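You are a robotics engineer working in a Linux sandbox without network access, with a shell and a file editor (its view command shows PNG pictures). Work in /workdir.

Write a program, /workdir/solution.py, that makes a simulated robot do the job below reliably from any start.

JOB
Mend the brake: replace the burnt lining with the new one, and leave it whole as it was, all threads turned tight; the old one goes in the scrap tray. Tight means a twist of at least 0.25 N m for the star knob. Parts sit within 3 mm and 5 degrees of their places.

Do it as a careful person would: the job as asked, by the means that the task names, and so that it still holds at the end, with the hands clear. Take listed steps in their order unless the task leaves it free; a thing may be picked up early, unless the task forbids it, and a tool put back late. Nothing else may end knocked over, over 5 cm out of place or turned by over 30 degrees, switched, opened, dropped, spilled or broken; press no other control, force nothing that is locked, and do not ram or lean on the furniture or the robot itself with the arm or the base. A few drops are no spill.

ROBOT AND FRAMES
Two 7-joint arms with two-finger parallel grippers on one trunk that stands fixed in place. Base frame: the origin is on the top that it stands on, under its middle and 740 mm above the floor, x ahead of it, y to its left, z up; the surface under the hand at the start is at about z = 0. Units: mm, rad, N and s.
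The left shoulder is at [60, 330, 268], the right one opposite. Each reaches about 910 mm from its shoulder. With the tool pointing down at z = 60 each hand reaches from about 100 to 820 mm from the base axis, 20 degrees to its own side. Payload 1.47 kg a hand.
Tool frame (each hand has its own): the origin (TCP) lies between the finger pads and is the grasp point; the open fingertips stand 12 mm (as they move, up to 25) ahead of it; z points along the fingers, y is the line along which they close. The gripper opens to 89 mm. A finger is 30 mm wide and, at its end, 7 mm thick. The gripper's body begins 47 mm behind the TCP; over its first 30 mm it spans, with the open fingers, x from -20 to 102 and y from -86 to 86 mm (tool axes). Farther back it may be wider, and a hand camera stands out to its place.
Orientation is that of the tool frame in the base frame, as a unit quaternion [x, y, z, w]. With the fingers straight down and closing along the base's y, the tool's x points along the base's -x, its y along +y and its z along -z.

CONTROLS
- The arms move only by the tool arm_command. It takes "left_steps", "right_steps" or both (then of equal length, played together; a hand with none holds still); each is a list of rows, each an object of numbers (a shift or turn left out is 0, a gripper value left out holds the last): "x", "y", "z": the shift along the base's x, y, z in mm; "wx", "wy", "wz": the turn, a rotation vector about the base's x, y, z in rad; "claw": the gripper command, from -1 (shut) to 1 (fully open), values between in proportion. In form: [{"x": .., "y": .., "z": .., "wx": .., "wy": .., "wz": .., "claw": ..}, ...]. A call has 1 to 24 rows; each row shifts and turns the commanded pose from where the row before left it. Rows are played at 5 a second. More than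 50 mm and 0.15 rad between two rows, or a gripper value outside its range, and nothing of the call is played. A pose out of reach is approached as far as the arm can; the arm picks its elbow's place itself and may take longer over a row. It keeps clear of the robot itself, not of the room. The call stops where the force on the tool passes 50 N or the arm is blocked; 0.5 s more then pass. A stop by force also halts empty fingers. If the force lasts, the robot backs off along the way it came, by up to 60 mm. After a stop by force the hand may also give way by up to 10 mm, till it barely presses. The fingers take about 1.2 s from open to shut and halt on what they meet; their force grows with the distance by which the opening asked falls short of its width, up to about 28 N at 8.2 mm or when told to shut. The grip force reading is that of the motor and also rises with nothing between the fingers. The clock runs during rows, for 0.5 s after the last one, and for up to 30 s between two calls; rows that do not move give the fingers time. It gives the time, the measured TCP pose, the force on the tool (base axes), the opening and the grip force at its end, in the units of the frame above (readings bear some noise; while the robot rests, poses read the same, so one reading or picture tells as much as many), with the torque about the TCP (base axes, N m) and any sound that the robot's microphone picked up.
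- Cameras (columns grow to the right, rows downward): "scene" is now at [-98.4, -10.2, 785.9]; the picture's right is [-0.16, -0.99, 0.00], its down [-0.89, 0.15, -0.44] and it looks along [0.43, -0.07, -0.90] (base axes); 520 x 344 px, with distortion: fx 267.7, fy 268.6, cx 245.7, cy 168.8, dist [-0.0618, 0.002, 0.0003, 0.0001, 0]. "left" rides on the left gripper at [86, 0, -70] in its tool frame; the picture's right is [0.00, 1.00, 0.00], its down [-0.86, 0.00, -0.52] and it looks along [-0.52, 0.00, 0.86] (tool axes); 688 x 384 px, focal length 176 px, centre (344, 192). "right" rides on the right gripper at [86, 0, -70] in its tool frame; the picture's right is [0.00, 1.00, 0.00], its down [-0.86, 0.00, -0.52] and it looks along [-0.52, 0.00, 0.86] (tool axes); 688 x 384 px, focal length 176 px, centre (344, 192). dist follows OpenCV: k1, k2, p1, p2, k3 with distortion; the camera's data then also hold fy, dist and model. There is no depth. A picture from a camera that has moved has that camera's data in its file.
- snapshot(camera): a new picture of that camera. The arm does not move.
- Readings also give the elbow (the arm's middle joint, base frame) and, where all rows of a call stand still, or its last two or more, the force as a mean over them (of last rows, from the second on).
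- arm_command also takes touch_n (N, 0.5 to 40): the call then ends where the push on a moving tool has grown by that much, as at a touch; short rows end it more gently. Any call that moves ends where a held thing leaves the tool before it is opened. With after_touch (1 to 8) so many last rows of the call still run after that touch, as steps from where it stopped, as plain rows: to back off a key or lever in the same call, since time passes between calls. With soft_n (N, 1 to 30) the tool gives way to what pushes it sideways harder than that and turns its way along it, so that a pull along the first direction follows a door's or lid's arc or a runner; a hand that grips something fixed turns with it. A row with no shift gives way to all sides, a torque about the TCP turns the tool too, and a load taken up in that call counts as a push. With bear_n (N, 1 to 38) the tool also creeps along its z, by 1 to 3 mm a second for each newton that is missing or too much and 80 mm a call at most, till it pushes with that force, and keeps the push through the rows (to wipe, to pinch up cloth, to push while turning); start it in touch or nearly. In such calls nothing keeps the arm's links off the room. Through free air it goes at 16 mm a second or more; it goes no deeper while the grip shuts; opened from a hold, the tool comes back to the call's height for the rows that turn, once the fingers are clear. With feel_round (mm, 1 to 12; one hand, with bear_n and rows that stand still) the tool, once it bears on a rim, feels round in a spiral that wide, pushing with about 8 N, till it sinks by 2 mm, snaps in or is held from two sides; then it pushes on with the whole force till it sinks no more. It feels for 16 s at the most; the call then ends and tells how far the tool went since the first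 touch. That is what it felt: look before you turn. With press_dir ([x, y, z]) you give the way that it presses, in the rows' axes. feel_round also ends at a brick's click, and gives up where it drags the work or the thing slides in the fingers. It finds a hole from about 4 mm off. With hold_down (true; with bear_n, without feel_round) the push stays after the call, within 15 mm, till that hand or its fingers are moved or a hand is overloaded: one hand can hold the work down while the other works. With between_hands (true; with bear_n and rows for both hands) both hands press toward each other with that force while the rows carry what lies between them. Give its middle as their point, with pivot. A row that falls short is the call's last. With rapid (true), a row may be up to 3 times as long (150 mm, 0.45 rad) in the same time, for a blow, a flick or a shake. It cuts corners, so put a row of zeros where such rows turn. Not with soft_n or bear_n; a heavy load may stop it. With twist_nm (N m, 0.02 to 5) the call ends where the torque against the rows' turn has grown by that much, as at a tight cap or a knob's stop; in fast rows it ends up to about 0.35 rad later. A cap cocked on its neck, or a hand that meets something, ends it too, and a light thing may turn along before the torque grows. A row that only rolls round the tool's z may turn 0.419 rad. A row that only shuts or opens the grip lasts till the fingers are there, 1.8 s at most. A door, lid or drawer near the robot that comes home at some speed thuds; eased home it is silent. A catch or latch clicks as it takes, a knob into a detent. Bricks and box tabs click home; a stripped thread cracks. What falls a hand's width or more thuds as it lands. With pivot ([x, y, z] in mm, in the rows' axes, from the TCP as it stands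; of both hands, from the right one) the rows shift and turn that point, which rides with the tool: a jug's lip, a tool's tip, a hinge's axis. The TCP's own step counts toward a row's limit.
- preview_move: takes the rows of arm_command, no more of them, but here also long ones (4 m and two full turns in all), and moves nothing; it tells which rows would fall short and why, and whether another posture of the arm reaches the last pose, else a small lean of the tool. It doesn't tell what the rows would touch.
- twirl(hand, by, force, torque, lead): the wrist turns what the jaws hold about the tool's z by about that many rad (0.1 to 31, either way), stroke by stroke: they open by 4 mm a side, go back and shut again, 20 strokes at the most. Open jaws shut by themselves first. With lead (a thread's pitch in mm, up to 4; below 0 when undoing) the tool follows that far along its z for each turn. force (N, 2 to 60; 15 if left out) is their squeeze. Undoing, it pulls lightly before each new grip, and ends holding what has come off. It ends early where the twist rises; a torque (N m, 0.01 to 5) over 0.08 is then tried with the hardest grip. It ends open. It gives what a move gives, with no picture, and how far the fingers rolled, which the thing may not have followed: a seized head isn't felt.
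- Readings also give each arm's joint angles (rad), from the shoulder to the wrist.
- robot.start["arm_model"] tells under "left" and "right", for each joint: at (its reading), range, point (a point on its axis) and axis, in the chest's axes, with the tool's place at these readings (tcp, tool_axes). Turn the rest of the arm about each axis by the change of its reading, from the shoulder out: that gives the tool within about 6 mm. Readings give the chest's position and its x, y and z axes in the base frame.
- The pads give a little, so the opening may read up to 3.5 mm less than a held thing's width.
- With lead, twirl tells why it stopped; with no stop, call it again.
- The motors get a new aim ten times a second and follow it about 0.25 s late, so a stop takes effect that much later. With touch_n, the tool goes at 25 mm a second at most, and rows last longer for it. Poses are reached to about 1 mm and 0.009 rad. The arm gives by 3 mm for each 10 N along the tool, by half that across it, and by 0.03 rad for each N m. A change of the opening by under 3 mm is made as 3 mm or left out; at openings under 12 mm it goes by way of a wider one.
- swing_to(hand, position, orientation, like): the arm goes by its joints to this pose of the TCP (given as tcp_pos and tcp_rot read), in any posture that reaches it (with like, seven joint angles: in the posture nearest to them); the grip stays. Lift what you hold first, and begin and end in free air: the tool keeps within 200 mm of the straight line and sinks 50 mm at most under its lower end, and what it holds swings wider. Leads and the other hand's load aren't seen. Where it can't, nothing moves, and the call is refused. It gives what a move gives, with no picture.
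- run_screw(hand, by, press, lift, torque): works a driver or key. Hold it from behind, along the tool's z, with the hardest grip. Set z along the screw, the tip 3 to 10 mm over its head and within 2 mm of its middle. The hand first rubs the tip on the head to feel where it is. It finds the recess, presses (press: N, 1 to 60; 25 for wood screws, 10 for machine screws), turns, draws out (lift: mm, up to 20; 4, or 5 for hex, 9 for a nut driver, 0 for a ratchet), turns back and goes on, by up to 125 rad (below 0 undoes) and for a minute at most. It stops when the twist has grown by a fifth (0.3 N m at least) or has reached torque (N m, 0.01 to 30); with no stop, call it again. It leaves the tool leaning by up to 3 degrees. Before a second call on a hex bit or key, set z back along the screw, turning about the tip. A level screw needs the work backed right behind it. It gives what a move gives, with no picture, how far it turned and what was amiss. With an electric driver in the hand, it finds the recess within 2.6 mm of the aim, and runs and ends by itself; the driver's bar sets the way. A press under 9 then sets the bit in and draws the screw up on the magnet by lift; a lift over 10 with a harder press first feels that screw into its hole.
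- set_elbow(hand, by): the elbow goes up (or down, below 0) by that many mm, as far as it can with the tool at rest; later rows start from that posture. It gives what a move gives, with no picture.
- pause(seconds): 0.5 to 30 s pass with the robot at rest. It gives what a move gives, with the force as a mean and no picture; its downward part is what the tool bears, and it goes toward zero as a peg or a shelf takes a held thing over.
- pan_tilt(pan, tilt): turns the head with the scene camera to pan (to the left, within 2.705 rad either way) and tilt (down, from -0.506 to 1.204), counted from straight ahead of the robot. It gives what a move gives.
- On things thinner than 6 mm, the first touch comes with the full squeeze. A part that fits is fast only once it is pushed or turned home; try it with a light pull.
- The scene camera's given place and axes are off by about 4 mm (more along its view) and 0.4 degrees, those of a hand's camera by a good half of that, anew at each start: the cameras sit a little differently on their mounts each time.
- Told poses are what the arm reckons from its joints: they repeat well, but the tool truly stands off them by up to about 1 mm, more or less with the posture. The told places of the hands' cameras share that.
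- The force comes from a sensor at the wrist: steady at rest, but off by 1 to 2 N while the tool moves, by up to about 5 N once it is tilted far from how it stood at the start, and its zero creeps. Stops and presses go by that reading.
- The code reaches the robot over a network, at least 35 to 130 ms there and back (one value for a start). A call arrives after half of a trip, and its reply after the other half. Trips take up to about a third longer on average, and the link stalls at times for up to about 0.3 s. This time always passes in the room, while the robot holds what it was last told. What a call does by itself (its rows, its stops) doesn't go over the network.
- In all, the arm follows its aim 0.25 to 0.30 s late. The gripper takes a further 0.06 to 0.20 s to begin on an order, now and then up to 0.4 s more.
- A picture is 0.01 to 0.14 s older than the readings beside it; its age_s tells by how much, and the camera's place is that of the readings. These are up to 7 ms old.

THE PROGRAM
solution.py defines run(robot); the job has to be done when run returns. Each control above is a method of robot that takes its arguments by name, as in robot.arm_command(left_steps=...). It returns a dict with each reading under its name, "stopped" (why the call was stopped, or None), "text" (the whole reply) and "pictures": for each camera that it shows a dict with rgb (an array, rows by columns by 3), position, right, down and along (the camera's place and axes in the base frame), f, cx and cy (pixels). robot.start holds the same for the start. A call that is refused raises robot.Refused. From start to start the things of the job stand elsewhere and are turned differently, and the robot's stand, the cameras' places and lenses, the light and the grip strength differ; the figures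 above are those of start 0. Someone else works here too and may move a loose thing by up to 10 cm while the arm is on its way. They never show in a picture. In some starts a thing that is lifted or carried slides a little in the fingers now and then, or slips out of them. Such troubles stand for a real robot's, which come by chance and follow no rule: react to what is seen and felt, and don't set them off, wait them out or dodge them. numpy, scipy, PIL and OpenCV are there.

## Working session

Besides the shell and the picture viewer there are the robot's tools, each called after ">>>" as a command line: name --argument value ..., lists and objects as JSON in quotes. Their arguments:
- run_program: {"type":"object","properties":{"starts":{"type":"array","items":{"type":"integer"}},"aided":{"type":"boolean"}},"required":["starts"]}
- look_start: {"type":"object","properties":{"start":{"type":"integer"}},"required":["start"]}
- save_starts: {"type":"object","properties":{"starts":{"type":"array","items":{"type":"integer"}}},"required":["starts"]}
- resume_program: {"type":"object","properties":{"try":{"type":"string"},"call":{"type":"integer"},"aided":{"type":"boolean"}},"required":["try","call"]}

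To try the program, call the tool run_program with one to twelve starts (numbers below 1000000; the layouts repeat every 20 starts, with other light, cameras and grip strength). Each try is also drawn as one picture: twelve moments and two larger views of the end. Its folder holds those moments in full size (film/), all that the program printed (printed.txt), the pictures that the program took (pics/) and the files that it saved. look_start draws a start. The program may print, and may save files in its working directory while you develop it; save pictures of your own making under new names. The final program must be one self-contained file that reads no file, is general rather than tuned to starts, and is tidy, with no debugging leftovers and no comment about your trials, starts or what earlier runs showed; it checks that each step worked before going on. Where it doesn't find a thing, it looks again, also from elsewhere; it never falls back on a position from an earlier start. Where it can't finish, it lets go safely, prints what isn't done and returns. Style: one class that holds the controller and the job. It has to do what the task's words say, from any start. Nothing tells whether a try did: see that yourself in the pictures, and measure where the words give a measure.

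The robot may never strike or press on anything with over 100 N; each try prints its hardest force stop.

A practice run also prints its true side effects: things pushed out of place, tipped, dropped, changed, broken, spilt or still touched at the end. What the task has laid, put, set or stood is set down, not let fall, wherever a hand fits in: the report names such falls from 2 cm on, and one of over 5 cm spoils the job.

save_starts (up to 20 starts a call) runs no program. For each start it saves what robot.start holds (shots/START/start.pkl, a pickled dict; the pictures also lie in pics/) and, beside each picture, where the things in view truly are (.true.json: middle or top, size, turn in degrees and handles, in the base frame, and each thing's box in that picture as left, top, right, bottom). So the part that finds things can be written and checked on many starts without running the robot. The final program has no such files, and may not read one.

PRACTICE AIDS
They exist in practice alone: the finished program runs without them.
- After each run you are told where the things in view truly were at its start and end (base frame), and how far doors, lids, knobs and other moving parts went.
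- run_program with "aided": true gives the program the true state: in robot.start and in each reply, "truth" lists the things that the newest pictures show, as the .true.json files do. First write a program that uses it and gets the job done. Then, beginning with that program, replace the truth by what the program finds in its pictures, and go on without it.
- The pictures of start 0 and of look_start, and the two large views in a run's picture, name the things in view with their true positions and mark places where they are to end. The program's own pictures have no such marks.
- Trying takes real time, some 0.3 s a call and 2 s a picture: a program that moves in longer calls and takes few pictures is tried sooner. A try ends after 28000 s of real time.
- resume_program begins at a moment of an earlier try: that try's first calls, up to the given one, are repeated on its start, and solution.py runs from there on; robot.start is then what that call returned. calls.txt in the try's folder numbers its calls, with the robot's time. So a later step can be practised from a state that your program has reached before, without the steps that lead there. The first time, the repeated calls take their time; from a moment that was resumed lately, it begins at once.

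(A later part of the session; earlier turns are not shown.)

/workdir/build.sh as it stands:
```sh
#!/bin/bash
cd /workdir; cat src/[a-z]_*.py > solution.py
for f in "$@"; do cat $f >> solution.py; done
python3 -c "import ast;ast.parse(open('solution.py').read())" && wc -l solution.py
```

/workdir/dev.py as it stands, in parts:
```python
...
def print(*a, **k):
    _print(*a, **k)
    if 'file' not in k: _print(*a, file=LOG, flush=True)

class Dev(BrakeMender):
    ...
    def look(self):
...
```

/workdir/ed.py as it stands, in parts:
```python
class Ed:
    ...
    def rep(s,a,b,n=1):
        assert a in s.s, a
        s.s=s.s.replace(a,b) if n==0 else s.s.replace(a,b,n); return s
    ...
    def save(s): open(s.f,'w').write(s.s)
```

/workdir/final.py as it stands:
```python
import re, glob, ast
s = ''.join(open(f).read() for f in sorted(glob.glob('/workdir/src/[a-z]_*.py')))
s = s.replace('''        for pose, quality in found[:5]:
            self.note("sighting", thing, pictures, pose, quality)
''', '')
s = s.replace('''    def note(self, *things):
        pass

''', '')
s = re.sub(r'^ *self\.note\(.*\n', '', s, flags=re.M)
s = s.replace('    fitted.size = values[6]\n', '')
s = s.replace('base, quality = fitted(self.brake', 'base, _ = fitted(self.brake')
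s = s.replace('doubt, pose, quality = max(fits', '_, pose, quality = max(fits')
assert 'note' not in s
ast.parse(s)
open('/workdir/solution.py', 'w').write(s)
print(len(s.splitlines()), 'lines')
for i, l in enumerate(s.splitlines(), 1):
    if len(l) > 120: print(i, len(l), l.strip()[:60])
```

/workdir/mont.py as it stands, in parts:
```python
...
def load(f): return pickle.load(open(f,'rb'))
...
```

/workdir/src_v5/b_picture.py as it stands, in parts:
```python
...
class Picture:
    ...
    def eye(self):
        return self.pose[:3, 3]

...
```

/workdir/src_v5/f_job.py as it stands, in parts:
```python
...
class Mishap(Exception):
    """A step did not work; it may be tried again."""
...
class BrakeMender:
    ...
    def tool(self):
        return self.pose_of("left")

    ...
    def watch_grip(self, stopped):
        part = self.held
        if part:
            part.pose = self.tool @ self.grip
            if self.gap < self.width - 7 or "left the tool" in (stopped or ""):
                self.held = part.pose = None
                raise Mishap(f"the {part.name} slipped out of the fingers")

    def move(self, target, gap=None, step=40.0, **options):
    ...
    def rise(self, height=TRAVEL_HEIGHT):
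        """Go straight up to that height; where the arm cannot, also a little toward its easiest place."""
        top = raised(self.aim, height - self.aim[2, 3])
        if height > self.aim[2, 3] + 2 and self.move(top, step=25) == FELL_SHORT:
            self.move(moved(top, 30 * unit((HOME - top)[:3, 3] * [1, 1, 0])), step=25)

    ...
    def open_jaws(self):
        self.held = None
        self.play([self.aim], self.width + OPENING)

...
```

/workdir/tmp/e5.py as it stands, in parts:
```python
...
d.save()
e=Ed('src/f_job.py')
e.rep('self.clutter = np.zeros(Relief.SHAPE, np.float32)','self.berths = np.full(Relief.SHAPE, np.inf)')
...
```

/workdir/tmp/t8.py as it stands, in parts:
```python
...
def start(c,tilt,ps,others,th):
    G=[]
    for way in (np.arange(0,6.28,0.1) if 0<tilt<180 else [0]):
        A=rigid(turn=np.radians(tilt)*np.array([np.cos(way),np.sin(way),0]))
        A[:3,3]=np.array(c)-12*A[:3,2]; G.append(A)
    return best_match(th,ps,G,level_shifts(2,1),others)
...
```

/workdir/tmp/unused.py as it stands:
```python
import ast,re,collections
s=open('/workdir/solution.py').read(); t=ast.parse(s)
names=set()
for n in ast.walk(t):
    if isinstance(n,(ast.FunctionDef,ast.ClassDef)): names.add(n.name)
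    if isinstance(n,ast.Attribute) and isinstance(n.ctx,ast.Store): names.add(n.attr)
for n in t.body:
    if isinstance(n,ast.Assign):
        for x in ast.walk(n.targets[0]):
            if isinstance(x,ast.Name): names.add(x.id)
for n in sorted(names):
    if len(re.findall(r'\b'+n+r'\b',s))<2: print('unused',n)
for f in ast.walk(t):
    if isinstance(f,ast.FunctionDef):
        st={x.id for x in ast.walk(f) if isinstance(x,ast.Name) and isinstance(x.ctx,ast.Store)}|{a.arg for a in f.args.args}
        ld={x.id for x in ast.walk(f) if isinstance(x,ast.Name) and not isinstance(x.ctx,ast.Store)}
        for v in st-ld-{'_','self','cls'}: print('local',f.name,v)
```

View /workdir/runs/047_start135/film.png

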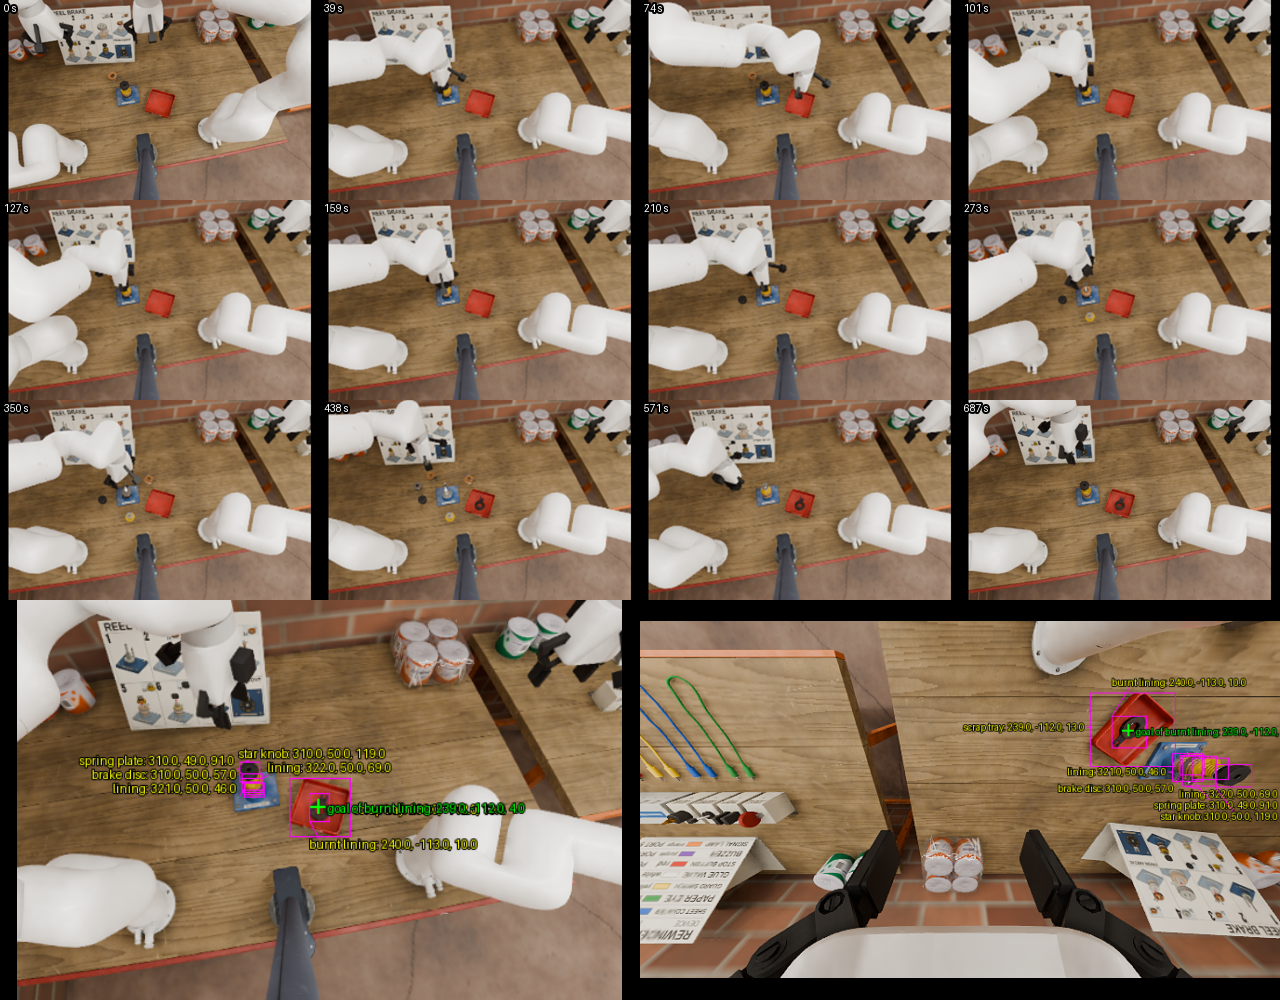

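```bash
cd /workdir && cat dev.py && cat show.sh && ./build.sh dev.py
```

```text
# ================================================================ development only
import pickle, traceback, time
np.set_printoptions(suppress=True, precision=2, linewidth=200)
TRUE = {"upper lining": "lining", "lower lining": "lining", "new lining": "lining"}

def true_pose(truth, thing, near):
    c = [t for t in truth or [] if t['name'] == TRUE.get(thing.name, thing.name) and 'centre' in t]
    if not c: return None
    t = min(c, key=lambda t: norm(np.array(t['centre']) - near))
    a = np.radians(t['yaw'] + 90)
    xy = np.array(t['centre'][:2]) - 11.5 * thing.forked * np.array([np.cos(a), np.sin(a)])
    return upright(*xy, np.mean(t['foot_top_z']) - t['size'][2] / 2, a), t['tilt']

LOG = open('log.txt', 'w')
_print = print
def print(*a, **k):
    _print(*a, **k)
    if 'file' not in k: _print(*a, file=LOG, flush=True)

class Dev(BrakeMender):
    count = 0
    truth = None
    SAVE = True
    def look(self):
        reply = self.robot.snapshot(camera="left")
        self.truth = reply.get('truth')
        p = Picture(reply["pictures"]["left"], self.mount, [(hand_in_view(self.gap), self.tool)])
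        Dev.count += 1
        p.index = Dev.count
        if self.SAVE:
            pickle.dump(dict(pic=reply["pictures"]["left"], truth=self.truth, mount=self.mount, gap=self.gap, tool=self.tool,
                             held=self.held and self.held.name, grip=self.grip, clock=self.reading['clock'], poses={t.name: t.pose for t in self.things}), open(f'p{Dev.count:03d}.pkl', 'wb'))
        return p
    def log(self, *a):
        print(f"{self.reading['clock']:6.1f}", *a, file=LOG, flush=True)
    def note(self, what, thing, pictures, pose, quality):
        if what == 'sighting' and quality < 0.35: return
        text = f"  {what} {thing.name} {[p.index for p in pictures]} q={quality:.2f} s={100 * getattr(fitted, 'size', 0):.1f}"
        if pose is not None:
            text += f" {np.round(pose[:3, 3], 1)} yaw {np.degrees(yaw_of(pose)):.1f} tilt {np.degrees(tilt_of(pose)):.1f}"
            t = true_pose(self.truth if pictures else self.reading.get('truth'), thing, pose[:3, 3])
            if t: text += f" | err {np.round(pose[:3, 3] - t[0][:3, 3], 1)} {np.degrees(wrap(yaw_of(pose) - yaw_of(t[0]), thing.period or 1e-9)):.1f} tilt {t[1]}"
        if not pictures and pose is not None:
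            text += f" F {self.reading['left_wrist_force']} T {self.reading['left_wrist_torque']}"
        self.log(text)
    def play(self, poses, gap=None, **options):
        stopped = super().play(poses, gap, **options)
        if stopped: self.log('    stop:', stopped[11:18] + stopped[30:60], self.tool[:3, 3], 'F', self.reading['left_wrist_force'], 'T', self.reading['left_wrist_torque'])
        if 'sound' in self.reading['text']: self.log('    SOUND', [l for l in self.reading['text'].split('\n') if 'sound' in l])
        return stopped
    def choose(self, options, part):
        tool = super().choose(options, part)
        yaw, lean = yaw_and_lean(tool)
        self.log(f"  choose {part.name} {tool[:3, 3]} yaw {np.degrees(yaw):.0f} lean {np.degrees(norm(lean)):.0f} wrist {wrist_angle(tool):.2f} j {np.round(self.reading['left_joint angles'][:3], 1)}")
        return tool

def traced(name):
    def method(self, *a, **k):
        self.log(name.upper(), *[x.name for x in a if isinstance(x, Thing)])
        return getattr(BrakeMender, name)(self, *a, **k)
    return method
for name in ('search', 'find_on_stud', 'take', 'park', 'scrap', 'thread_on', 'screw_on', 'unwind', 'take_stock'):
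    if hasattr(BrakeMender, name): setattr(Dev, name, traced(name))

def run(robot):
    d = Dev(robot); t0 = time.process_time()
    try:
        d.mend()
    except Exception:
        print(traceback.format_exc())
    cv2.imwrite('clutter.png', (Relief(d.berths, d.bodies()).widened[0] * 2).clip(0, 255).astype(np.uint8)[::-1, ::-1])
    print('mount', d.mount[:3, 3], np.degrees(turn_of(d.mount)), 'pictures', Dev.count, 'cpu', round(time.process_time() - t0))
#!/bin/bash
grep -v "choose\|stop: row" runs/$1*/log.txt | sed 's/ *\] q=0.00 s=[-0-9.]*//; s/  */ /g; s/ tilt 0$//; s/ yaw//; s/ tilt 0.0//' | cut -c1-150
1646 solution.py
```

>>> run_program --starts '[130,135,136,134]' --aided true

```text
start 130: the program ran to its end; ended at 586 s after 340 calls; force stops 0; side effects: none; picture: runs/048_start130/film.png
truly, at the start (base frame, mm): lining middle [268.0, 143.0, 6.0], turned 127.0 degrees; brake disc middle [310.0, 50.0, 58.0], turned -90.0 degrees; lining middle [322.0, 50.0, 69.0], turned -90.0 degrees; spring plate middle [310.0, 50.0, 91.0], turned -90.0 degrees; star knob middle [310.0, 50.0, 119.0], turned -90.0 degrees; burnt lining middle [322.0, 50.0, 46.0], turned -90.0 degrees; scrap top [202.0, -193.0, 4.0], turned -87.0 degrees; scrap tray middle [202.0, -193.0, 13.0], turned -87.0 degrees; brake leaflet middle [690.0, -4.0, 133.0], turned -93.0 degrees
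truly, at the end (base frame, mm): lining middle [321.0, 50.0, 46.0], turned -90.0 degrees; brake disc middle [310.0, 50.0, 57.0], turned -91.0 degrees; lining middle [322.0, 50.0, 69.0], turned -90.0 degrees; spring plate middle [310.0, 49.0, 91.0], turned -89.0 degrees; star knob middle [310.0, 50.0, 119.0], turned 84.0 degrees; burnt lining middle [202.0, -194.0, 10.0], turned -155.0 degrees; scrap top [202.0, -193.0, 4.0], turned -87.0 degrees; scrap tray middle [202.0, -193.0, 13.0], turned -87.0 degrees
The brake is mended.
mount [ 1.44  2.34 -5.26] [0.17 0.08 0.04] pictures 46 cpu 58

start 135: the program ran to its end; ended at 678 s after 397 calls; force stops 0; side effects: none; picture: runs/048_start135/film.png
truly, at the start (base frame, mm): lining middle [451.0, 112.0, 6.0], turned 155.0 degrees; brake disc middle [310.0, 50.0, 58.0], turned -90.0 degrees; lining middle [322.0, 50.0, 69.0], turned -90.0 degrees; spring plate middle [310.0, 50.0, 91.0], turned -90.0 degrees; star knob middle [310.0, 50.0, 119.0], turned -90.0 degrees; burnt lining middle [322.0, 50.0, 46.0], turned -90.0 degrees; scrap top [239.0, -112.0, 4.0], turned -118.0 degrees; scrap tray middle [239.0, -112.0, 13.0], turned -118.0 degrees; brake leaflet middle [659.0, 181.0, 133.0], turned -97.0 degrees
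truly, at the end (base frame, mm): lining middle [322.0, 50.0, 46.0], turned -89.0 degrees; brake disc middle [310.0, 50.0, 57.0], turned -90.0 degrees; lining middle [321.0, 50.0, 69.0], turned -90.0 degrees; spring plate middle [310.0, 50.0, 91.0], turned -97.0 degrees; star knob middle [310.0, 50.0, 119.0], turned 80.0 degrees; burnt lining middle [240.0, -113.0, 10.0], turned 174.0 degrees; scrap top [239.0, -112.0, 4.0], turned -118.0 degrees; scrap tray middle [239.0, -112.0, 13.0], turned -118.0 degrees
Trying again: the new lining slipped out of the fingers.
Trying again: the upper lining slipped out of the fingers.
The brake is mended.
mount [ 1.3  -0.33  1.43] [0.24 0.19 0.13] pictures 60 cpu 87

start 136: the program ran to its end; ended at 682 s after 403 calls; force stops 0; side effects: none; picture: runs/048_start136/film.png
truly, at the start (base frame, mm): lining middle [261.0, 235.0, 6.0], turned 103.0 degrees; brake disc middle [310.0, 50.0, 58.0], turned -90.0 degrees; lining middle [322.0, 50.0, 69.0], turned -90.0 degrees; spring plate middle [310.0, 50.0, 91.0], turned -90.0 degrees; star knob middle [310.0, 50.0, 119.0], turned -90.0 degrees; burnt lining middle [322.0, 50.0, 46.0], turned -90.0 degrees; scrap top [289.0, -231.0, 4.0], turned -78.0 degrees; brake leaflet middle [575.0, 4.0, 133.0], turned -109.0 degrees; scrap tray middle [289.0, -231.0, 13.0], turned -78.0 degrees
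truly, at the end (base frame, mm): lining middle [322.0, 50.0, 46.0], turned -90.0 degrees; brake disc middle [310.0, 50.0, 57.0], turned -87.0 degrees; lining middle [322.0, 51.0, 69.0], turned -90.0 degrees; spring plate middle [310.0, 49.0, 91.0], turned -102.0 degrees; star knob middle [310.0, 50.0, 119.0], turned 86.0 degrees; burnt lining middle [290.0, -232.0, 10.0], turned -167.0 degrees; scrap top [289.0, -231.0, 4.0], turned -78.0 degrees; brake leaflet middle [575.0, 4.0, 133.0], turned -109.0 degrees; scrap tray middle [289.0, -231.0, 13.0], turned -78.0 degrees
Trying again: the fingers missed the brake disc.
The brake is mended.
mount [-1.65  0.04 -4.24] [ 0.16 -0.03 -0.02] pictures 60 cpu 77

start 134: the program ran to its end; ended at 660 s after 401 calls; force stops 0; side effects: none; picture: runs/048_start134/film.png
truly, at the start (base frame, mm): lining middle [171.0, 241.0, 6.0], turned 21.0 degrees; lining middle [322.0, 50.0, 69.0], turned -90.0 degrees; spring plate middle [310.0, 50.0, 91.0], turned -90.0 degrees; star knob middle [310.0, 50.0, 119.0], turned -90.0 degrees; burnt lining middle [322.0, 50.0, 46.0], turned -90.0 degrees; scrap top [315.0, -266.0, 4.0], turned -111.0 degrees; brake leaflet middle [602.0, -58.0, 133.0], turned -104.0 degrees; scrap tray middle [315.0, -266.0, 13.0], turned -111.0 degrees
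truly, at the end (base frame, mm): lining middle [321.0, 50.0, 46.0], turned -90.0 degrees; brake disc middle [310.0, 50.0, 57.0], turned 0.0 degrees; lining middle [321.0, 50.0, 69.0], turned -90.0 degrees; spring plate middle [310.0, 49.0, 91.0], turned -91.0 degrees; star knob middle [310.0, 50.0, 119.0], turned 79.0 degrees; burnt lining middle [315.0, -267.0, 10.0], turned -178.0 degrees; scrap top [315.0, -266.0, 4.0], turned -111.0 degrees; brake leaflet middle [602.0, -58.0, 133.0], turned -104.0 degrees
Trying again: the fingers missed the new lining.
The brake is mended.
mount [-1.58 -0.84  1.56] [ 0.37 -0.2  -0.18] pictures 59 cpu 63
```

```bash
cd /workdir && ls runs/047_start130/pics | grep png | tr '\n' ' '; echo; awk '{printf "%s:%s:%s ", $1, $2, substr($4,1,3)} END {print ""}' runs/047_start130/calls.txt | fold -w 220 | sed -n 9,17p; grep -n "" runs/047_start130/printed.txt
```

```text
000_left.png 000_right.png 000_scene.png 006_left.png 010_left.png 013_left.png 017_left.png 021_left.png 024_left.png 028_left.png 031_left.png 037_left.png 041_left.png 045_left.png 049_left.png 055_left.png 123_left.png 130_left.png 135_left.png 144_left.png 151_left.png 156_left.png 165_left.png 171_left.png 175_left.png 184_left.png 191_left.png 195_left.png 204_left.png 207_left.png 210_left.png 213_left.png 217_left.png 221_left.png 230_left.png 231_left.png 237_left.png 241_left.png 250_left.png 255_left.png 259_left.png 264_left.png 272_left.png 275_left.png 281_left.png 285_left.png 293_left.png 299_left.png 306_left.png 310_left.png 319_left.png 326_left.png 332_left.png 336_left.png 345_left.png 410_left.png 
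arm 138:259.2:sna 139:260.4:arm 140:262.1:arm 141:263.7:arm 142:264.9:arm 143:266.0:arm 144:266.1:sna 145:268.1:arm 146:268.3:pre 147:270.5:arm 148:270.6:sna 149:271.6:arm 150:274.8:arm 151:276.8:arm 152:280.4:arm 153:28
1.5:arm 154:281.6:pre 155:284.3:arm 156:284.4:sna 157:285.6:arm 158:287.2:arm 159:289.0:arm 160:290.2:arm 161:291.3:arm 162:291.4:sna 163:293.2:arm 164:293.3:pre 165:296.1:arm 166:296.4:sna 167:297.6:arm 168:300.8:arm 16
9:302.8:arm 170:304.1:arm 171:305.1:arm 172:305.2:pre 173:308.2:arm 174:308.5:sna 175:308.6:pre 176:312.7:arm 177:312.8:sna 178:314.8:pre 179:317.5:arm 180:317.6:sna 181:317.7:pre 182:321.6:arm 183:321.6:sna 184:321.8:pr
e 185:325.6:arm 186:325.7:sna 187:350.9:pre 188:355.5:arm 189:355.6:sna 190:356.8:arm 191:360.0:arm 192:362.0:arm 193:366.2:arm 194:367.0:arm 195:367.1:pre 196:371.3:arm 197:371.4:sna 198:371.9:sna 199:372.9:arm 200:374.
6:arm 201:376.2:arm 202:377.5:arm 203:378.5:arm 204:378.6:sna 205:380.4:arm 206:380.6:pre 207:384.2:arm 208:384.3:sna 209:385.5:arm 210:388.8:arm 211:390.8:arm 212:392.2:arm 213:394.1:arm 214:394.2:pre 215:399.2:arm 216:
399.3:sna 217:400.6:arm 218:401.5:arm 219:402.3:arm 220:405.3:arm 221:405.4:sna 222:409.3:arm 223:410.6:arm 224:411.6:arm 225:411.7:sna 226:413.5:arm 227:413.7:pre 228:416.5:arm 229:416.6:sna 230:417.6:arm 231:420.8:arm 
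232:422.8:arm 233:424.0:arm 234:425.8:arm 235:426.1:pre 236:428.4:arm 237:428.5:sna 238:429.7:arm 239:432.9:arm 240:433.0:sna 241:434.2:arm 242:437.7:arm 243:439.4:arm 244:440.5:arm 245:440.6:sna 246:442.0:arm 247:442.1:
pre 248:444.6:arm 249:444.7:sna 250:445.9:arm 251:449.1:arm 252:451.1:arm 253:452.3:arm 254:454.1:arm 255:454.2:pre 256:456.3:arm 257:456.4:sna 258:457.6:arm 259:458.6:arm 260:459.4:arm 261:462.6:arm 262:462.7:sna 263:46
4.0:arm 264:464.8:arm 265:465.7:arm 266:468.0:arm 267:469.2:arm 268:470.3:arm 269:470.4:sna 270:471.8:arm 271:472.0:pre 272:475.8:arm 273:475.9:sna 274:476.8:arm 275:480.0:arm 276:482.0:arm 277:483.4:arm 278:485.3:arm 27
1:Trying again: the burnt lining slipped out of the fingers.
2:The brake is mended.
```

```bash
cd /workdir && cat > tmp/piclist.py <<'E'
import json, sys, glob, numpy as np
run = sys.argv[1]
calls = [l.split() for l in open(f'runs/{run}/calls.txt')]
snaps = [c for c in calls if c[3] == 'snapshot']
files = sorted(glob.glob(f'runs/{run}/pics/*left.json'))
print(len(snaps), len(files))
for f, c in zip(files[-len(snaps):], snaps):
    d = json.load(open(f))
    print(f.split('/')[-1][:3], 'call', c[0], c[1], np.round(d['position']))
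E
python3 tmp/piclist.py 047_start130 | sed -n 15,45p; ls runs/047_start130/film
```

```text
123 call 101 204.8 [455. 135. 148.]
130 call 107 211.9 [444. 137. 154.]
135 call 112 220.4 [310. -35. 220.]
144 call 120 233.1 [ 319. -168.  141.]
151 call 126 239.9 [ 320. -166.  147.]
156 call 130 245.9 [394.  51. 208.]
165 call 138 259.2 [272.   7. 140.]
171 call 144 266.1 [272.   8. 145.]
175 call 148 270.6 [394.  52. 196.]
184 call 156 284.4 [457. 185. 140.]
191 call 162 291.4 [458. 181. 146.]
195 call 166 296.4 [418.  23. 137.]
204 call 174 308.5 [397.  55. 248.]
207 call 177 312.8 [297. -34. 248.]
210 call 180 317.6 [242.  -4. 248.]
213 call 183 321.6 [365. -14. 248.]
217 call 186 325.7 [371. 110. 248.]
221 call 189 355.6 [403.  -5. 141.]
230 call 197 371.4 [ 186. -293.  122.]
231 call 198 371.9 [ 186. -293.  122.]
237 call 204 378.6 [ 188. -293.  108.]
241 call 208 384.3 [241.  74. 145.]
250 call 216 399.3 [383.  94. 226.]
255 call 221 405.4 [383.  94. 170.]
259 call 225 411.7 [383.  94. 193.]
264 call 229 416.6 [458. 179. 144.]
272 call 237 428.5 [395.  49. 226.]
275 call 240 433.0 [393.  45. 170.]
281 call 245 440.6 [391.  46. 198.]
285 call 249 444.7 [272.   6. 144.]
293 call 257 456.4 [394.  52. 227.]
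00_0s.png
01_40s.png
02_70s.png
03_109s.png
04_139s.png
05_175s.png
06_221s.png
07_275s.png
08_351s.png
09_438s.png
10_541s.png
11_648s.png
```

```bash
cd /workdir && cat > solution.py <<'E'
def run(robot):
    s = robot.start
    print(s['stopped'], s['left_tcp_pos'], s['left_tcp_rot'], s['left_wrist_force'], s['left_wrist_torque'], s['left_finger_gap'])
    print(s['text'][:600])
    for t in s.get('truth') or []:
        print({k: v for k, v in t.items() if k in ('name', 'centre', 'tilt', 'yaw')})
    robot.snapshot(camera='left')
E
```

```text
(no output)
```

>>> resume_program --try "047_start130" --call 170 --aided true

```text
start 130: the program ran to its end; ended at 304 s after 1 calls; force stops 0; side effects: none; picture: runs/049_start130/film.png
truly, at the start (base frame, mm): lining middle [268.0, 143.0, 6.0], turned 127.0 degrees; brake disc middle [310.0, 50.0, 58.0], turned -90.0 degrees; lining middle [322.0, 50.0, 69.0], turned -90.0 degrees; spring plate middle [310.0, 50.0, 91.0], turned -90.0 degrees; star knob middle [310.0, 50.0, 119.0], turned -90.0 degrees; burnt lining middle [322.0, 50.0, 46.0], turned -90.0 degrees; scrap top [202.0, -193.0, 4.0], turned -87.0 degrees; scrap tray middle [202.0, -193.0, 13.0], turned -87.0 degrees; brake leaflet middle [690.0, -4.0, 133.0], turned -93.0 degrees
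truly, at the end (base frame, mm): lining middle [268.0, 143.0, 6.0], turned 127.0 degrees; brake disc middle [374.0, 183.0, 7.0], turned -93.0 degrees; lining middle [206.0, 34.0, 6.0], turned -113.0 degrees; spring plate middle [319.0, -82.0, 16.0], turned -92.0 degrees; star knob middle [443.0, 50.0, 12.0], turned 168.0 degrees; burnt lining middle [321.0, 50.0, 46.0], turned -91.0 degrees; scrap top [202.0, -193.0, 4.0], turned -87.0 degrees; scrap tray middle [202.0, -193.0, 13.0], turned -87.0 degrees; brake leaflet middle [690.0, -4.0, 133.0], turned -93.0 degrees
stopped in row 5 (left hand): the held thing left the tool; the commanded pose is now the measured one [312.9, 50.3, 89.4] [0.959, -0.122, -0.254, -0.034] [-0.3, 0.1, -0.6] [-0.01, -0.01, -0.02] 30.9
clock: 304.1
left_tcp_pos: [312.9, 50.3, 89.4]
left_tcp_rot: [0.959, -0.122, -0.254, -0.034]
left_wrist_force: [-0.3, 0.1, -0.6]
left_wrist_torque: [-0.01, -0.01, -0.02]
left_finger_gap: 30.9
left_grasp_force: 1.3
left_joint angles: [0.337, 0.283, 0.391, 2.133, 0.133, 1.215, 0.41]
left_elbow: [173.7, 269.1, 535.9]
right_tcp_pos: [259.6, -539.7, 381.0]
right_tcp_rot: [0.0, 1.0, 0.0, 0.0]
right_wrist_force: [0.2, -0.1, -0.2]
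right_wrist_torque: [0.01, 0.04, -0.01]
right_finger_gap: 88.8
right_grasp_force: 0.1
right_joint angles: [1.014, -1.333, -0.625, 2.03, -0.792, 2.218, -2.845]
right_elbow: [
{'name': 'lining', 'centre': [268.0, 143.0, 6.0], 'yaw': 127.0, 'tilt': 0}
{'name': 'brake disc', 'centre': [374.0, 183.0, 7.0], 'yaw': -93.0, 'tilt': 0}
{'name': 'lining', 'centre': [206.0, 34.0, 6.0], 'yaw': -113.0, 'tilt': 0}
{'name': 'spring plate', 'centre': [319.0, -82.0, 16.0], 'yaw': -92.0, 'tilt': 0}
{'name': 'star knob', 'centre': [443.0, 50.0, 12.0], 'yaw': 168.0, 'tilt': 0}
{'name': 'burnt lining', 'centre': [321.0, 50.0, 46.0], 'yaw': -91.0, 'tilt': 0}
{'name': 'scrap', 'yaw': -87.0}
{'name': 'scrap tray', 'centre': [202.0, -193.0, 13.0], 'yaw': -87.0, 'tilt': 0}
{'name': 'brake leaflet', 'centre': [690.0, -4.0, 133.0], 'yaw': -93.0, 'tilt': 0}
```

>>> resume_program --try "047_start130" --call 171 --aided true

```text
start 130: the program ran to its end; ended at 305 s after 1 calls; force stops 1, the hardest at 50 N; side effects: rb body is still touched; picture: runs/050_start130/film.png
truly, at the start (base frame, mm): lining middle [268.0, 143.0, 6.0], turned 127.0 degrees; brake disc middle [310.0, 50.0, 58.0], turned -90.0 degrees; lining middle [322.0, 50.0, 69.0], turned -90.0 degrees; spring plate middle [310.0, 50.0, 91.0], turned -90.0 degrees; star knob middle [310.0, 50.0, 119.0], turned -90.0 degrees; burnt lining middle [322.0, 50.0, 46.0], turned -90.0 degrees; scrap top [202.0, -193.0, 4.0], turned -87.0 degrees; scrap tray middle [202.0, -193.0, 13.0], turned -87.0 degrees; brake leaflet middle [690.0, -4.0, 133.0], turned -93.0 degrees
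truly, at the end (base frame, mm): lining middle [268.0, 143.0, 6.0], turned 127.0 degrees; brake disc middle [374.0, 183.0, 7.0], turned -93.0 degrees; lining middle [206.0, 34.0, 6.0], turned -113.0 degrees; spring plate middle [319.0, -82.0, 16.0], turned -92.0 degrees; star knob middle [443.0, 50.0, 12.0], turned 168.0 degrees; burnt lining middle [321.0, 50.0, 46.0], turned -91.0 degrees; scrap top [202.0, -193.0, 4.0], turned -87.0 degrees; scrap tray middle [202.0, -193.0, 13.0], turned -87.0 degrees; brake leaflet middle [690.0, -4.0, 133.0], turned -93.0 degrees
stopped in row 3 (left hand): the force on the tool passed its limit at 50 N (the readings are from after the stop); the commanded pose is now the measured one [312.2, 49.5, 90.6] [0.96, -0.114, -0.254, -0.029] [-0.4, -0.2, -0.9] [0.04, 0.02, 0.26] 19.1
clock: 305.1
left_tcp_pos: [312.2, 49.5, 90.6]
left_tcp_rot: [0.96, -0.114, -0.254, -0.029]
left_wrist_force: [-0.4, -0.2, -0.9]
left_wrist_torque: [0.04, 0.02, 0.26]
left_finger_gap: 19.1
left_grasp_force: 27.9
left_joint angles: [0.333, 0.276, 0.391, 2.138, 0.145, 1.21, 0.414]
left_elbow: [172.7, 270.1, 536.9]
right_tcp_pos: [259.5, -539.7, 381.0]
right_tcp_rot: [0.0, 1.0, 0.0, 0.0]
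right_wrist_force: [0.1, -0.2, -0.3]
right_wrist_torque: [0.03, 0.03, -0.01]
right_finger_gap: 88.8
right_grasp_force: 0.1
right_joint angles: [1.014, -1.333, -0.625, 2.03, -0.792, 2.218, -2.845]
right_elbow: [-5
{'name': 'lining', 'centre': [268.0, 143.0, 6.0], 'yaw': 127.0, 'tilt': 0}
{'name': 'brake disc', 'centre': [374.0, 183.0, 7.0], 'yaw': -93.0, 'tilt': 0}
{'name': 'lining', 'centre': [206.0, 34.0, 6.0], 'yaw': -113.0, 'tilt': 0}
{'name': 'spring plate', 'centre': [319.0, -82.0, 16.0], 'yaw': -92.0, 'tilt': 0}
{'name': 'star knob', 'centre': [443.0, 50.0, 12.0], 'yaw': 168.0, 'tilt': 0}
{'name': 'burnt lining', 'centre': [321.0, 50.0, 46.0], 'yaw': -91.0, 'tilt': 0}
{'name': 'scrap', 'yaw': -87.0}
{'name': 'scrap tray', 'centre': [202.0, -193.0, 13.0], 'yaw': -87.0, 'tilt': 0}
{'name': 'brake leaflet', 'centre': [690.0, -4.0, 133.0], 'yaw': -93.0, 'tilt': 0}
```

```bash
cd /workdir && python3 - <<'E'
from ed import Ed
Ed('src/f_job.py').rep('''                self.held = part.pose = None
                raise Mishap(f"the {part.name} slipped''', '''                part.pose = None
                self.open_jaws()
                raise Mishap(f"the {part.name} slipped''').save()
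E
sed -n '/def watch_grip/,/def move/p' src/f_job.py
for s in 134 136; do echo == $s; ./show.sh 048_start$s | grep -B7 -A14 "missed"; done
```

```text
    def watch_grip(self, stopped):
        part = self.held
        if part:
            part.pose = self.tool @ self.grip
            if self.gap < self.width - 7 or "left the tool" in (stopped or ""):
                part.pose = None
                self.open_jaws()
                raise Mishap(f"the {part.name} slipped out of the fingers")

    def move(self, target, gap=None, step=40.0, **options):
== 134
 324.6 confirm new lining [29] q=0.84 s=-0.0 [175.7 228.9 -0. ] 111.4 | err [ 0.6 -1.3 -0. ] 0.4
 332.4 PARK new lining
 337.7 gauge new lining [30] q=0.68 s=0.1 [428.4 151.1 45.9] 88.6 tilt 0.3 | err [ 0.6 -2.4 0.9] -0.4
 342.3 down new lining [ [428.2 151.5 0.3] 88.8 tilt 0.1 | err [ 0.4 -2. 0.3] -0.2 tilt 0 F [0.5, 0.1, 0.0] T [-0.03, 0.04, 0.02]
 344.6 confirm new lining [31] q=0.77 s=-0.1 [428.4 152.1 0. ] 88.6 | err [ 0.6 -1.4 0. ] -0.4
 344.6 TAKE new lining
 354.1 confirm new lining [32] q=0.84 s=0.0 [429.1 152. 0. ] 88.6 | err [ 1.3 -1.5 0. ] -0.4
Trying again: the fingers missed the new lining.
 363.0 TAKE_STOCK new lining
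 372.4 confirm new lining [33, 34] q=0.23 s=0.0 [433.9 154.3 0. ] -107.5 | err [22.6 56.8 0. ] -173.5
 372.4 confirm star knob [33, 34] q=0.98 s=0.1 [328.5 179.8 -0. ] -104.7 | err [ 1.5 -1.2 -0. ] -0.7
 372.4 SEARCH new lining
 372.4 sighting new lining [33, 34] q=0.91 s=0.0 [411.7 95.8 -0. ] 65.8 | err [ 0.4 -1.7 -0. ] -0.2
 372.4 sighting new lining [33, 34] q=0.38 s=0.0 [205.9 49.6 11. ] -16.2 | err [12.5 0.2 11. ] 5.8
 383.3 sighting new lining [35, 36] q=0.92 s=0.1 [412.1 95.9 -0. ] 65.7 | err [ 0.8 -1.6 -0. ] -0.3
 383.3 confirm new lining [35, 36] q=0.92 s=0.1 [412.1 95.9 -0. ] 65.7 | err [ 0.8 -1.6 -0. ] -0.3
 383.3 TAKE new lining
 387.8 confirm new lining [37] q=0.84 s=0.3 [411.6 95.6 -0. ] 66.0 | err [ 0.3 -1.9 -0. ] 0.0
 395.1 THREAD_ON new lining
 400.2 gauge new lining [38] q=0.72 s=-0.0 [312. 47.1 131.5] -0.2 tilt 0.2 | err [ 0.5 -0.9 -0. ] -0.2
 400.2 base brake [38] q=0.76 s=-0.0 [311.1 48.3 0. ] -0.2
 401.6 aligned new lining [ [311.1 48.5 122.5] -0.2 tilt 0.3 | err [ 0.6 -1.5 -0. ] -0.2 tilt 0 F [0.5, 0.3, -0.8] T [-0.05, 0.07, 0.01]
== 136
 353.2 gauge new lining [31] q=0.71 s=-0.1 [309.3 49.6 73.6] -0.4 tilt 0.2 | err [-1.2 -1.4 0.6] -0.4 tilt 1
 353.2 base brake [31] q=0.51 s=-0.0 [309.2 49. -0. ] -0.1
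 354.6 aligned new lining [ [308.7 49. 74.5] 0.2 tilt 0.2 | err [-1.8 -1. 0.5] 0.2 tilt 1 F [-0.3, 0.0, -0.5] T [0.0, -0.03, -0.01]
 358.0 down new lining [ [308.8 49.4 47.6] 0.3 tilt 0.3 | err [-1.7 -0.4 0.6] -0.7 tilt 1 F [-0.1, 0.1, -0.2] T [-0.02, 0.0, -0.01]
 360.8 confirm new lining [32] q=0.78 s=0.0 [308.7 49.8 40. ] -0.3 | err [-1.8 -0.2 -0. ] -0.3
 360.8 TAKE brake disc
 365.7 confirm brake disc [33] q=0.75 s=-0.1 [192. 53.2 0. ] -46.4 | err [-1. -0.8 0. ] -0.4
Trying again: the fingers missed the brake disc.
 374.7 TAKE_STOCK brake disc
 383.7 confirm brake disc [34, 35] q=0.04 s=0.0 [184.9 59.7 0. ] -71.4 | err [ 4.9 -60.3 0. ] -25.4
 383.7 confirm upper lining [34, 35] q=0.83 s=0.0 [200.3 -47.5 -0. ] -0.3 | err [-1.2 -1.5 -0. ] -0.3
 383.7 FIND_ON_STUD brake disc
 395.1 confirm brake disc [36, 37, 38] q=0.29 s=-0.1 [315.2 43.5 74.3] 6.1 tilt 2.3 | err [135.2 -76.5 74.3] -37.9
 395.1 SEARCH brake disc
 395.1 sighting brake disc [34, 35] q=0.91 s=-0.0 [179.4 119.7 -0. ] 45.0 | err [-0.6 -0.3 -0. ] 1.0
 418.1 sighting brake disc [39, 40] q=0.88 s=-0.1 [179.2 119.9 -0. ] -49.5 | err [-0.8 -0.1 -0. ] -3.5
 418.1 confirm brake disc [39, 40] q=0.88 s=-0.1 [179.1 119.9 -0. ] -49.2 | err [-0.9 -0.1 -0. ] -3.2
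 418.1 TAKE brake disc
 423.2 confirm brake disc [41] q=0.78 s=0.0 [179. 120.2 -0. ] -47.2 | err [-1. 0.2 -0. ] -1.2
 430.6 THREAD_ON brake disc
 435.2 gauge brake disc [42] q=0.92 s=-0.1 [307.8 47.8 131.2] 0.7 tilt 0.4 | err [-1.2 -0.2 0.2] -0.3
 435.2 base brake [42] q=0.81 s=-0.0 [309.1 49.2 -0. ] -0.1
```

```bash
cd /workdir && cat > tmp/r2.py <<'E'


def run(robot):
    d = Dev(robot)
    d.held, d.grip, d.width = d.stack[0], np.eye(4), d.stack[0].width
    try:
        d.watch_grip(robot.start['stopped'])
    except Mishap as m:
        print(m, d.gap, d.held, d.reading['left_wrist_force'], d.reading['stopped'])
    d.rise()
    print(d.tool[:3, 3], d.reading['stopped'])
    d.look()
E
./build.sh dev.py tmp/r2.py
```

```text
1659 solution.py
```

>>> resume_program --try "047_start130" --call 170 --aided true

```text
start 130: the program ran to its end; ended at 308 s after 3 calls; force stops 0; side effects: none; picture: runs/051_start130/film.png
truly, at the start (base frame, mm): lining middle [268.0, 143.0, 6.0], turned 127.0 degrees; brake disc middle [310.0, 50.0, 58.0], turned -90.0 degrees; lining middle [322.0, 50.0, 69.0], turned -90.0 degrees; spring plate middle [310.0, 50.0, 91.0], turned -90.0 degrees; star knob middle [310.0, 50.0, 119.0], turned -90.0 degrees; burnt lining middle [322.0, 50.0, 46.0], turned -90.0 degrees; scrap top [202.0, -193.0, 4.0], turned -87.0 degrees; scrap tray middle [202.0, -193.0, 13.0], turned -87.0 degrees; brake leaflet middle [690.0, -4.0, 133.0], turned -93.0 degrees
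truly, at the end (base frame, mm): lining middle [268.0, 143.0, 6.0], turned 127.0 degrees; brake disc middle [374.0, 183.0, 7.0], turned -93.0 degrees; lining middle [206.0, 34.0, 6.0], turned -113.0 degrees; spring plate middle [319.0, -82.0, 16.0], turned -92.0 degrees; star knob middle [443.0, 50.0, 12.0], turned 168.0 degrees; burnt lining middle [321.0, 50.0, 46.0], turned -91.0 degrees; scrap top [202.0, -193.0, 4.0], turned -87.0 degrees; scrap tray middle [202.0, -193.0, 13.0], turned -87.0 degrees; brake leaflet middle [690.0, -4.0, 133.0], turned -93.0 degrees
the lower lining slipped out of the fingers 65.9 None [0.4, -0.1, -0.8] None
[312.6  50.1 178.9] None
```

```bash
cd /workdir && cat > solution.py <<'E'
def run(robot):
    s = robot.start
    print(s['stopped'], s['left_tcp_pos'], s['left_wrist_force'], s['left_finger_gap'])
E
for s in 135 136; do echo == $s; python3 tmp/piclist.py 047_start$s | sed -n 17,44p | tr '\n' ';'; echo; awk 'NR>=110 && NR<=215 {printf "%s:%s:%s ", $1, $2, substr($4,1,1)} END {print ""}' runs/047_start$s/calls.txt; done
```

```text
== 135
136 call 111 208.9 [312. -38. 220.];146 call 119 221.3 [228. -31. 140.];152 call 125 227.9 [226. -30. 147.];157 call 129 233.0 [397.  47. 208.];165 call 137 243.7 [398.  52. 248.];169 call 140 247.9 [297. -38. 248.];172 call 143 251.0 [246.  -7. 248.];175 call 146 255.0 [368. -16. 249.];178 call 149 258.9 [373. 107. 248.];183 call 153 281.5 [225.  46. 208.];192 call 161 295.2 [ 320. -113.  140.];198 call 167 302.0 [ 320. -112.  145.];203 call 171 306.6 [226.  48. 196.];212 call 179 320.5 [296. -37. 248.];215 call 182 324.7 [397.  54. 248.];218 call 185 327.8 [373. 106. 248.];221 call 188 331.8 [367. -16. 249.];224 call 191 335.7 [246.  -7. 249.];228 call 194 355.5 [390.  14. 196.];237 call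 202 369.2 [483. 174. 141.];243 call 208 375.9 [483. 174. 146.];247 call 212 380.5 [344.  35. 222.];256 call 220 396.1 [ 253. -136.  202.];257 call 221 396.6 [ 253. -136.  202.];263 call 227 403.6 [ 252. -138.  186.];267 call 231 410.7 [385.  72. 144.];276 call 239 424.2 [435.  21. 248.];279 call 242 428.4 [506. 135. 248.];
110:208.9:a 111:208.9:s 112:209.9:a 113:213.1:a 114:215.0:a 115:217.7:a 116:218.7:a 117:218.8:p 118:221.2:a 119:221.3:s 120:222.5:a 121:224.1:a 122:225.6:a 123:226.8:a 124:227.8:a 125:227.9:s 126:229.6:a 127:229.7:p 128:232.9:a 129:233.0:s 130:234.2:a 131:237.4:a 132:239.3:a 133:240.8:a 134:241.8:a 135:241.9:p 136:243.7:a 137:243.7:s 138:243.8:p 139:247.8:a 140:247.9:s 141:248.4:p 142:251.0:a 143:251.0:s 144:251.1:p 145:254.9:a 146:255.0:s 147:255.1:p 148:258.9:a 149:258.9:s 150:273.4:p 151:279.2:a 152:281.4:a 153:281.5:s 154:282.8:a 155:286.0:a 156:287.9:a 157:291.2:a 158:292.3:a 159:292.4:p 160:295.1:a 161:295.2:s 162:296.4:a 163:298.0:a 164:299.7:a 165:300.9:a 166:301.9:a 167:302.0:s 168:304.0:a 169:304.1:p 170:306.6:a 171:306.6:s 172:307.6:a 173:310.8:a 174:312.8:a 175:315.5:a 176:316.6:a 177:316.6:p 178:320.4:a 179:320.5:s 180:320.6:p 181:324.6:a 182:324.7:s 183:325.1:p 184:327.7:a 185:327.8:s 186:327.9:p 187:331.7:a 188:331.8:s 189:331.8:p 190:335.7:a 191:335.7:s 192:350.2:p 193:355.5:a 194:355.5:s 195:356.5:a 196:359.7:a 197:361.5:a 198:365.1:a 199:366.2:a 200:366.3:p 201:369.1:a 202:369.2:s 203:370.3:a 204:371.9:a 205:373.7:a 206:374.9:a 207:375.9:a 208:375.9:s 209:377.7:a 210:377.9:p 211:380.5:a 212:380.5:s 213:381.6:a 214:385.5:a 215:387.7:a 
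== 136
134 call 111 221.3 [308. -38. 220.];143 call 119 233.8 [ 199. -133.  141.];150 call 125 240.6 [ 200. -133.  146.];154 call 129 246.3 [395.  49. 208.];163 call 137 260.0 [442. 181. 141.];170 call 143 266.9 [442. 181. 146.];174 call 147 271.6 [395.  49. 195.];183 call 155 285.6 [253.  -9. 140.];189 call 161 292.2 [253.  -7. 147.];194 call 165 297.4 [343.  39. 222.];202 call 173 309.6 [391.  54. 248.];206 call 176 313.8 [290. -34. 248.];209 call 179 317.6 [242.  -7. 248.];212 call 182 321.6 [365. -16. 248.];215 call 185 325.6 [371. 107. 247.];219 call 188 354.3 [340.  61. 222.];228 call 196 370.5 [ 305. -251.  202.];229 call 197 370.9 [ 305. -251.  201.];235 call 203 377.8 [ 304. -250.  187.];240 call 208 388.3 [187. 217. 145.];250 call 217 404.2 [394.  49. 227.];253 call 220 408.6 [395.  49. 170.];259 call 225 415.6 [394.  49. 192.];263 call 229 420.5 [249. -10. 144.];271 call 237 432.6 [394.  42. 228.];277 call 242 438.7 [395.  41. 171.];280 call 245 442.0 [395.  41. 171.];287 call 252 450.9 [395.  42. 197.];
110:221.2:a 111:221.3:s 112:222.2:a 113:225.4:a 114:227.2:a 115:229.8:a 116:230.9:a 117:231.0:p 118:233.8:a 119:233.8:s 120:235.0:a 121:236.6:a 122:238.3:a 123:239.5:a 124:240.5:a 125:240.6:s 126:242.3:a 127:242.4:p 128:246.2:a 129:246.3:s 130:247.5:a 131:250.7:a 132:252.6:a 133:256.0:a 134:257.2:a 135:257.3:p 136:259.9:a 137:260.0:s 138:261.2:a 139:262.8:a 140:264.6:a 141:265.8:a 142:266.8:a 143:266.9:s 144:268.9:a 145:269.1:p 146:271.5:a 147:271.6:s 148:272.5:a 149:275.7:a 150:277.7:a 151:281.3:a 152:282.4:a 153:282.5:p 154:285.5:a 155:285.6:s 156:286.8:a 157:288.5:a 158:289.8:a 159:291.0:a 160:292.1:a 161:292.2:s 162:293.9:a 163:294.1:p 164:297.3:a 165:297.4:s 166:298.6:a 167:301.8:a 168:303.6:a 169:305.6:a 170:306.6:a 171:306.6:p 172:309.5:a 173:309.6:s 174:309.6:p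 175:313.7:a 176:313.8:s 177:315.1:p 178:317.5:a 179:317.6:s 180:317.7:p 181:321.5:a 182:321.6:s 183:321.7:p 184:325.5:a 185:325.6:s 186:350.8:p 187:354.2:a 188:354.3:s 189:355.5:a 190:358.7:a 191:360.6:a 192:364.9:a 193:365.7:a 194:365.8:p 195:370.4:a 196:370.5:s 197:370.9:s 198:372.2:a 199:373.8:a 200:375.5:a 201:376.7:a 202:377.8:a 203:377.8:s 204:381.0:a 205:384.8:s 206:385.0:p 207:388.2:a 208:388.3:s 209:389.6:a 210:392.8:a 211:394.7:a 212:396.0:a 213:397.8:a 214:397.9:p 215:403.3:a 
```

>>> resume_program --try "047_start135" --call 134

```text
start 135: the program ran to its end; ended at 242 s after 0 calls; force stops 1, the hardest at 50 N; side effects: none; picture: runs/052_start135/film.png
truly, at the start (base frame, mm): lining middle [451.0, 112.0, 6.0], turned 155.0 degrees; brake disc middle [310.0, 50.0, 58.0], turned -90.0 degrees; lining middle [322.0, 50.0, 69.0], turned -90.0 degrees; spring plate middle [310.0, 50.0, 91.0], turned -90.0 degrees; star knob middle [310.0, 50.0, 119.0], turned -90.0 degrees; burnt lining middle [322.0, 50.0, 46.0], turned -90.0 degrees; scrap top [239.0, -112.0, 4.0], turned -118.0 degrees; scrap tray middle [239.0, -112.0, 13.0], turned -118.0 degrees; brake leaflet middle [659.0, 181.0, 133.0], turned -97.0 degrees
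truly, at the end (base frame, mm): lining middle [451.0, 112.0, 6.0], turned 155.0 degrees; brake disc middle [310.0, 50.0, 58.0], turned -90.0 degrees; lining middle [321.0, 49.0, 70.0], turned -88.0 degrees; spring plate middle [194.0, 51.0, 16.0], turned -63.0 degrees; star knob middle [310.0, 182.0, 12.0], turned 166.0 degrees; burnt lining middle [321.0, 50.0, 46.0], turned -90.0 degrees; scrap top [239.0, -112.0, 4.0], turned -118.0 degrees; scrap tray middle [239.0, -112.0, 13.0], turned -118.0 degrees; brake leaflet middle [659.0, 181.0, 133.0], turned -97.0 degrees
stopped in row 3 (left hand): the force on the tool passed its limit at 50 N (the readings are from after the stop); the commanded pose is now the measured one [311.2, 49.8, 114.5] [-0.5, 0.7, 0.2] 9.6
```

>>> resume_program --try "047_start135" --call 176

```text
start 135: the program ran to its end; ended at 317 s after 0 calls; force stops 1, the hardest at 50 N; side effects: rb rotor is still touched; picture: runs/053_start135/film.png
truly, at the start (base frame, mm): lining middle [451.0, 112.0, 6.0], turned 155.0 degrees; brake disc middle [310.0, 50.0, 58.0], turned -90.0 degrees; lining middle [322.0, 50.0, 69.0], turned -90.0 degrees; spring plate middle [310.0, 50.0, 91.0], turned -90.0 degrees; star knob middle [310.0, 50.0, 119.0], turned -90.0 degrees; burnt lining middle [322.0, 50.0, 46.0], turned -90.0 degrees; scrap top [239.0, -112.0, 4.0], turned -118.0 degrees; scrap tray middle [239.0, -112.0, 13.0], turned -118.0 degrees; brake leaflet middle [659.0, 181.0, 133.0], turned -97.0 degrees
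truly, at the end (base frame, mm): lining middle [451.0, 112.0, 6.0], turned 155.0 degrees; brake disc middle [309.0, 49.0, 175.0], turned -90.0 degrees; lining middle [407.0, -72.0, 6.0], turned -66.0 degrees; spring plate middle [194.0, 51.0, 16.0], turned -63.0 degrees; star knob middle [310.0, 182.0, 12.0], turned 166.0 degrees; burnt lining middle [321.0, 50.0, 46.0], turned -90.0 degrees; scrap top [239.0, -112.0, 4.0], turned -118.0 degrees; scrap tray middle [239.0, -112.0, 13.0], turned -118.0 degrees; brake leaflet middle [659.0, 181.0, 133.0], turned -97.0 degrees
None [309.9, 48.7, 194.8] [-0.3, 0.3, -1.8] 50.1
```

>>> resume_program --try "047_start136" --call 170

```text
start 136: the program ran to its end; ended at 307 s after 0 calls; force stops 1, the hardest at 50 N; side effects: none; picture: runs/054_start136/film.png
truly, at the start (base frame, mm): lining middle [261.0, 235.0, 6.0], turned 103.0 degrees; brake disc middle [310.0, 50.0, 58.0], turned -90.0 degrees; lining middle [322.0, 50.0, 69.0], turned -90.0 degrees; spring plate middle [310.0, 50.0, 91.0], turned -90.0 degrees; star knob middle [310.0, 50.0, 119.0], turned -90.0 degrees; burnt lining middle [322.0, 50.0, 46.0], turned -90.0 degrees; scrap top [289.0, -231.0, 4.0], turned -78.0 degrees; brake leaflet middle [575.0, 4.0, 133.0], turned -109.0 degrees; scrap tray middle [289.0, -231.0, 13.0], turned -78.0 degrees
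truly, at the end (base frame, mm): lining middle [261.0, 235.0, 6.0], turned 103.0 degrees; brake disc middle [192.0, 53.0, 7.0], turned -131.0 degrees; lining middle [369.0, 183.0, 6.0], turned -90.0 degrees; spring plate middle [201.0, -47.0, 16.0], turned -89.0 degrees; star knob middle [309.0, -83.0, 12.0], turned 145.0 degrees; burnt lining middle [321.0, 50.0, 46.0], turned -91.0 degrees; scrap top [289.0, -231.0, 4.0], turned -78.0 degrees; brake leaflet middle [575.0, 4.0, 133.0], turned -109.0 degrees; scrap tray middle [289.0, -231.0, 13.0], turned -78.0 degrees
stopped in row 3 (left hand): the force on the tool passed its limit at 50 N (the readings are from after the stop); the commanded pose is now the measured one [304.6, 51.8, 112.4] [0.6, -0.2, 0.1] 9.2
```

```bash
cd /workdir && python3 final.py && python3 tmp/unused.py; cp solution.py final_055.py; diff final_047.py final_055.py
```

```text
1555 lines
861c861,862
<                 self.held = part.pose = None
---
>                 part.pose = None
>                 self.open_jaws()
```

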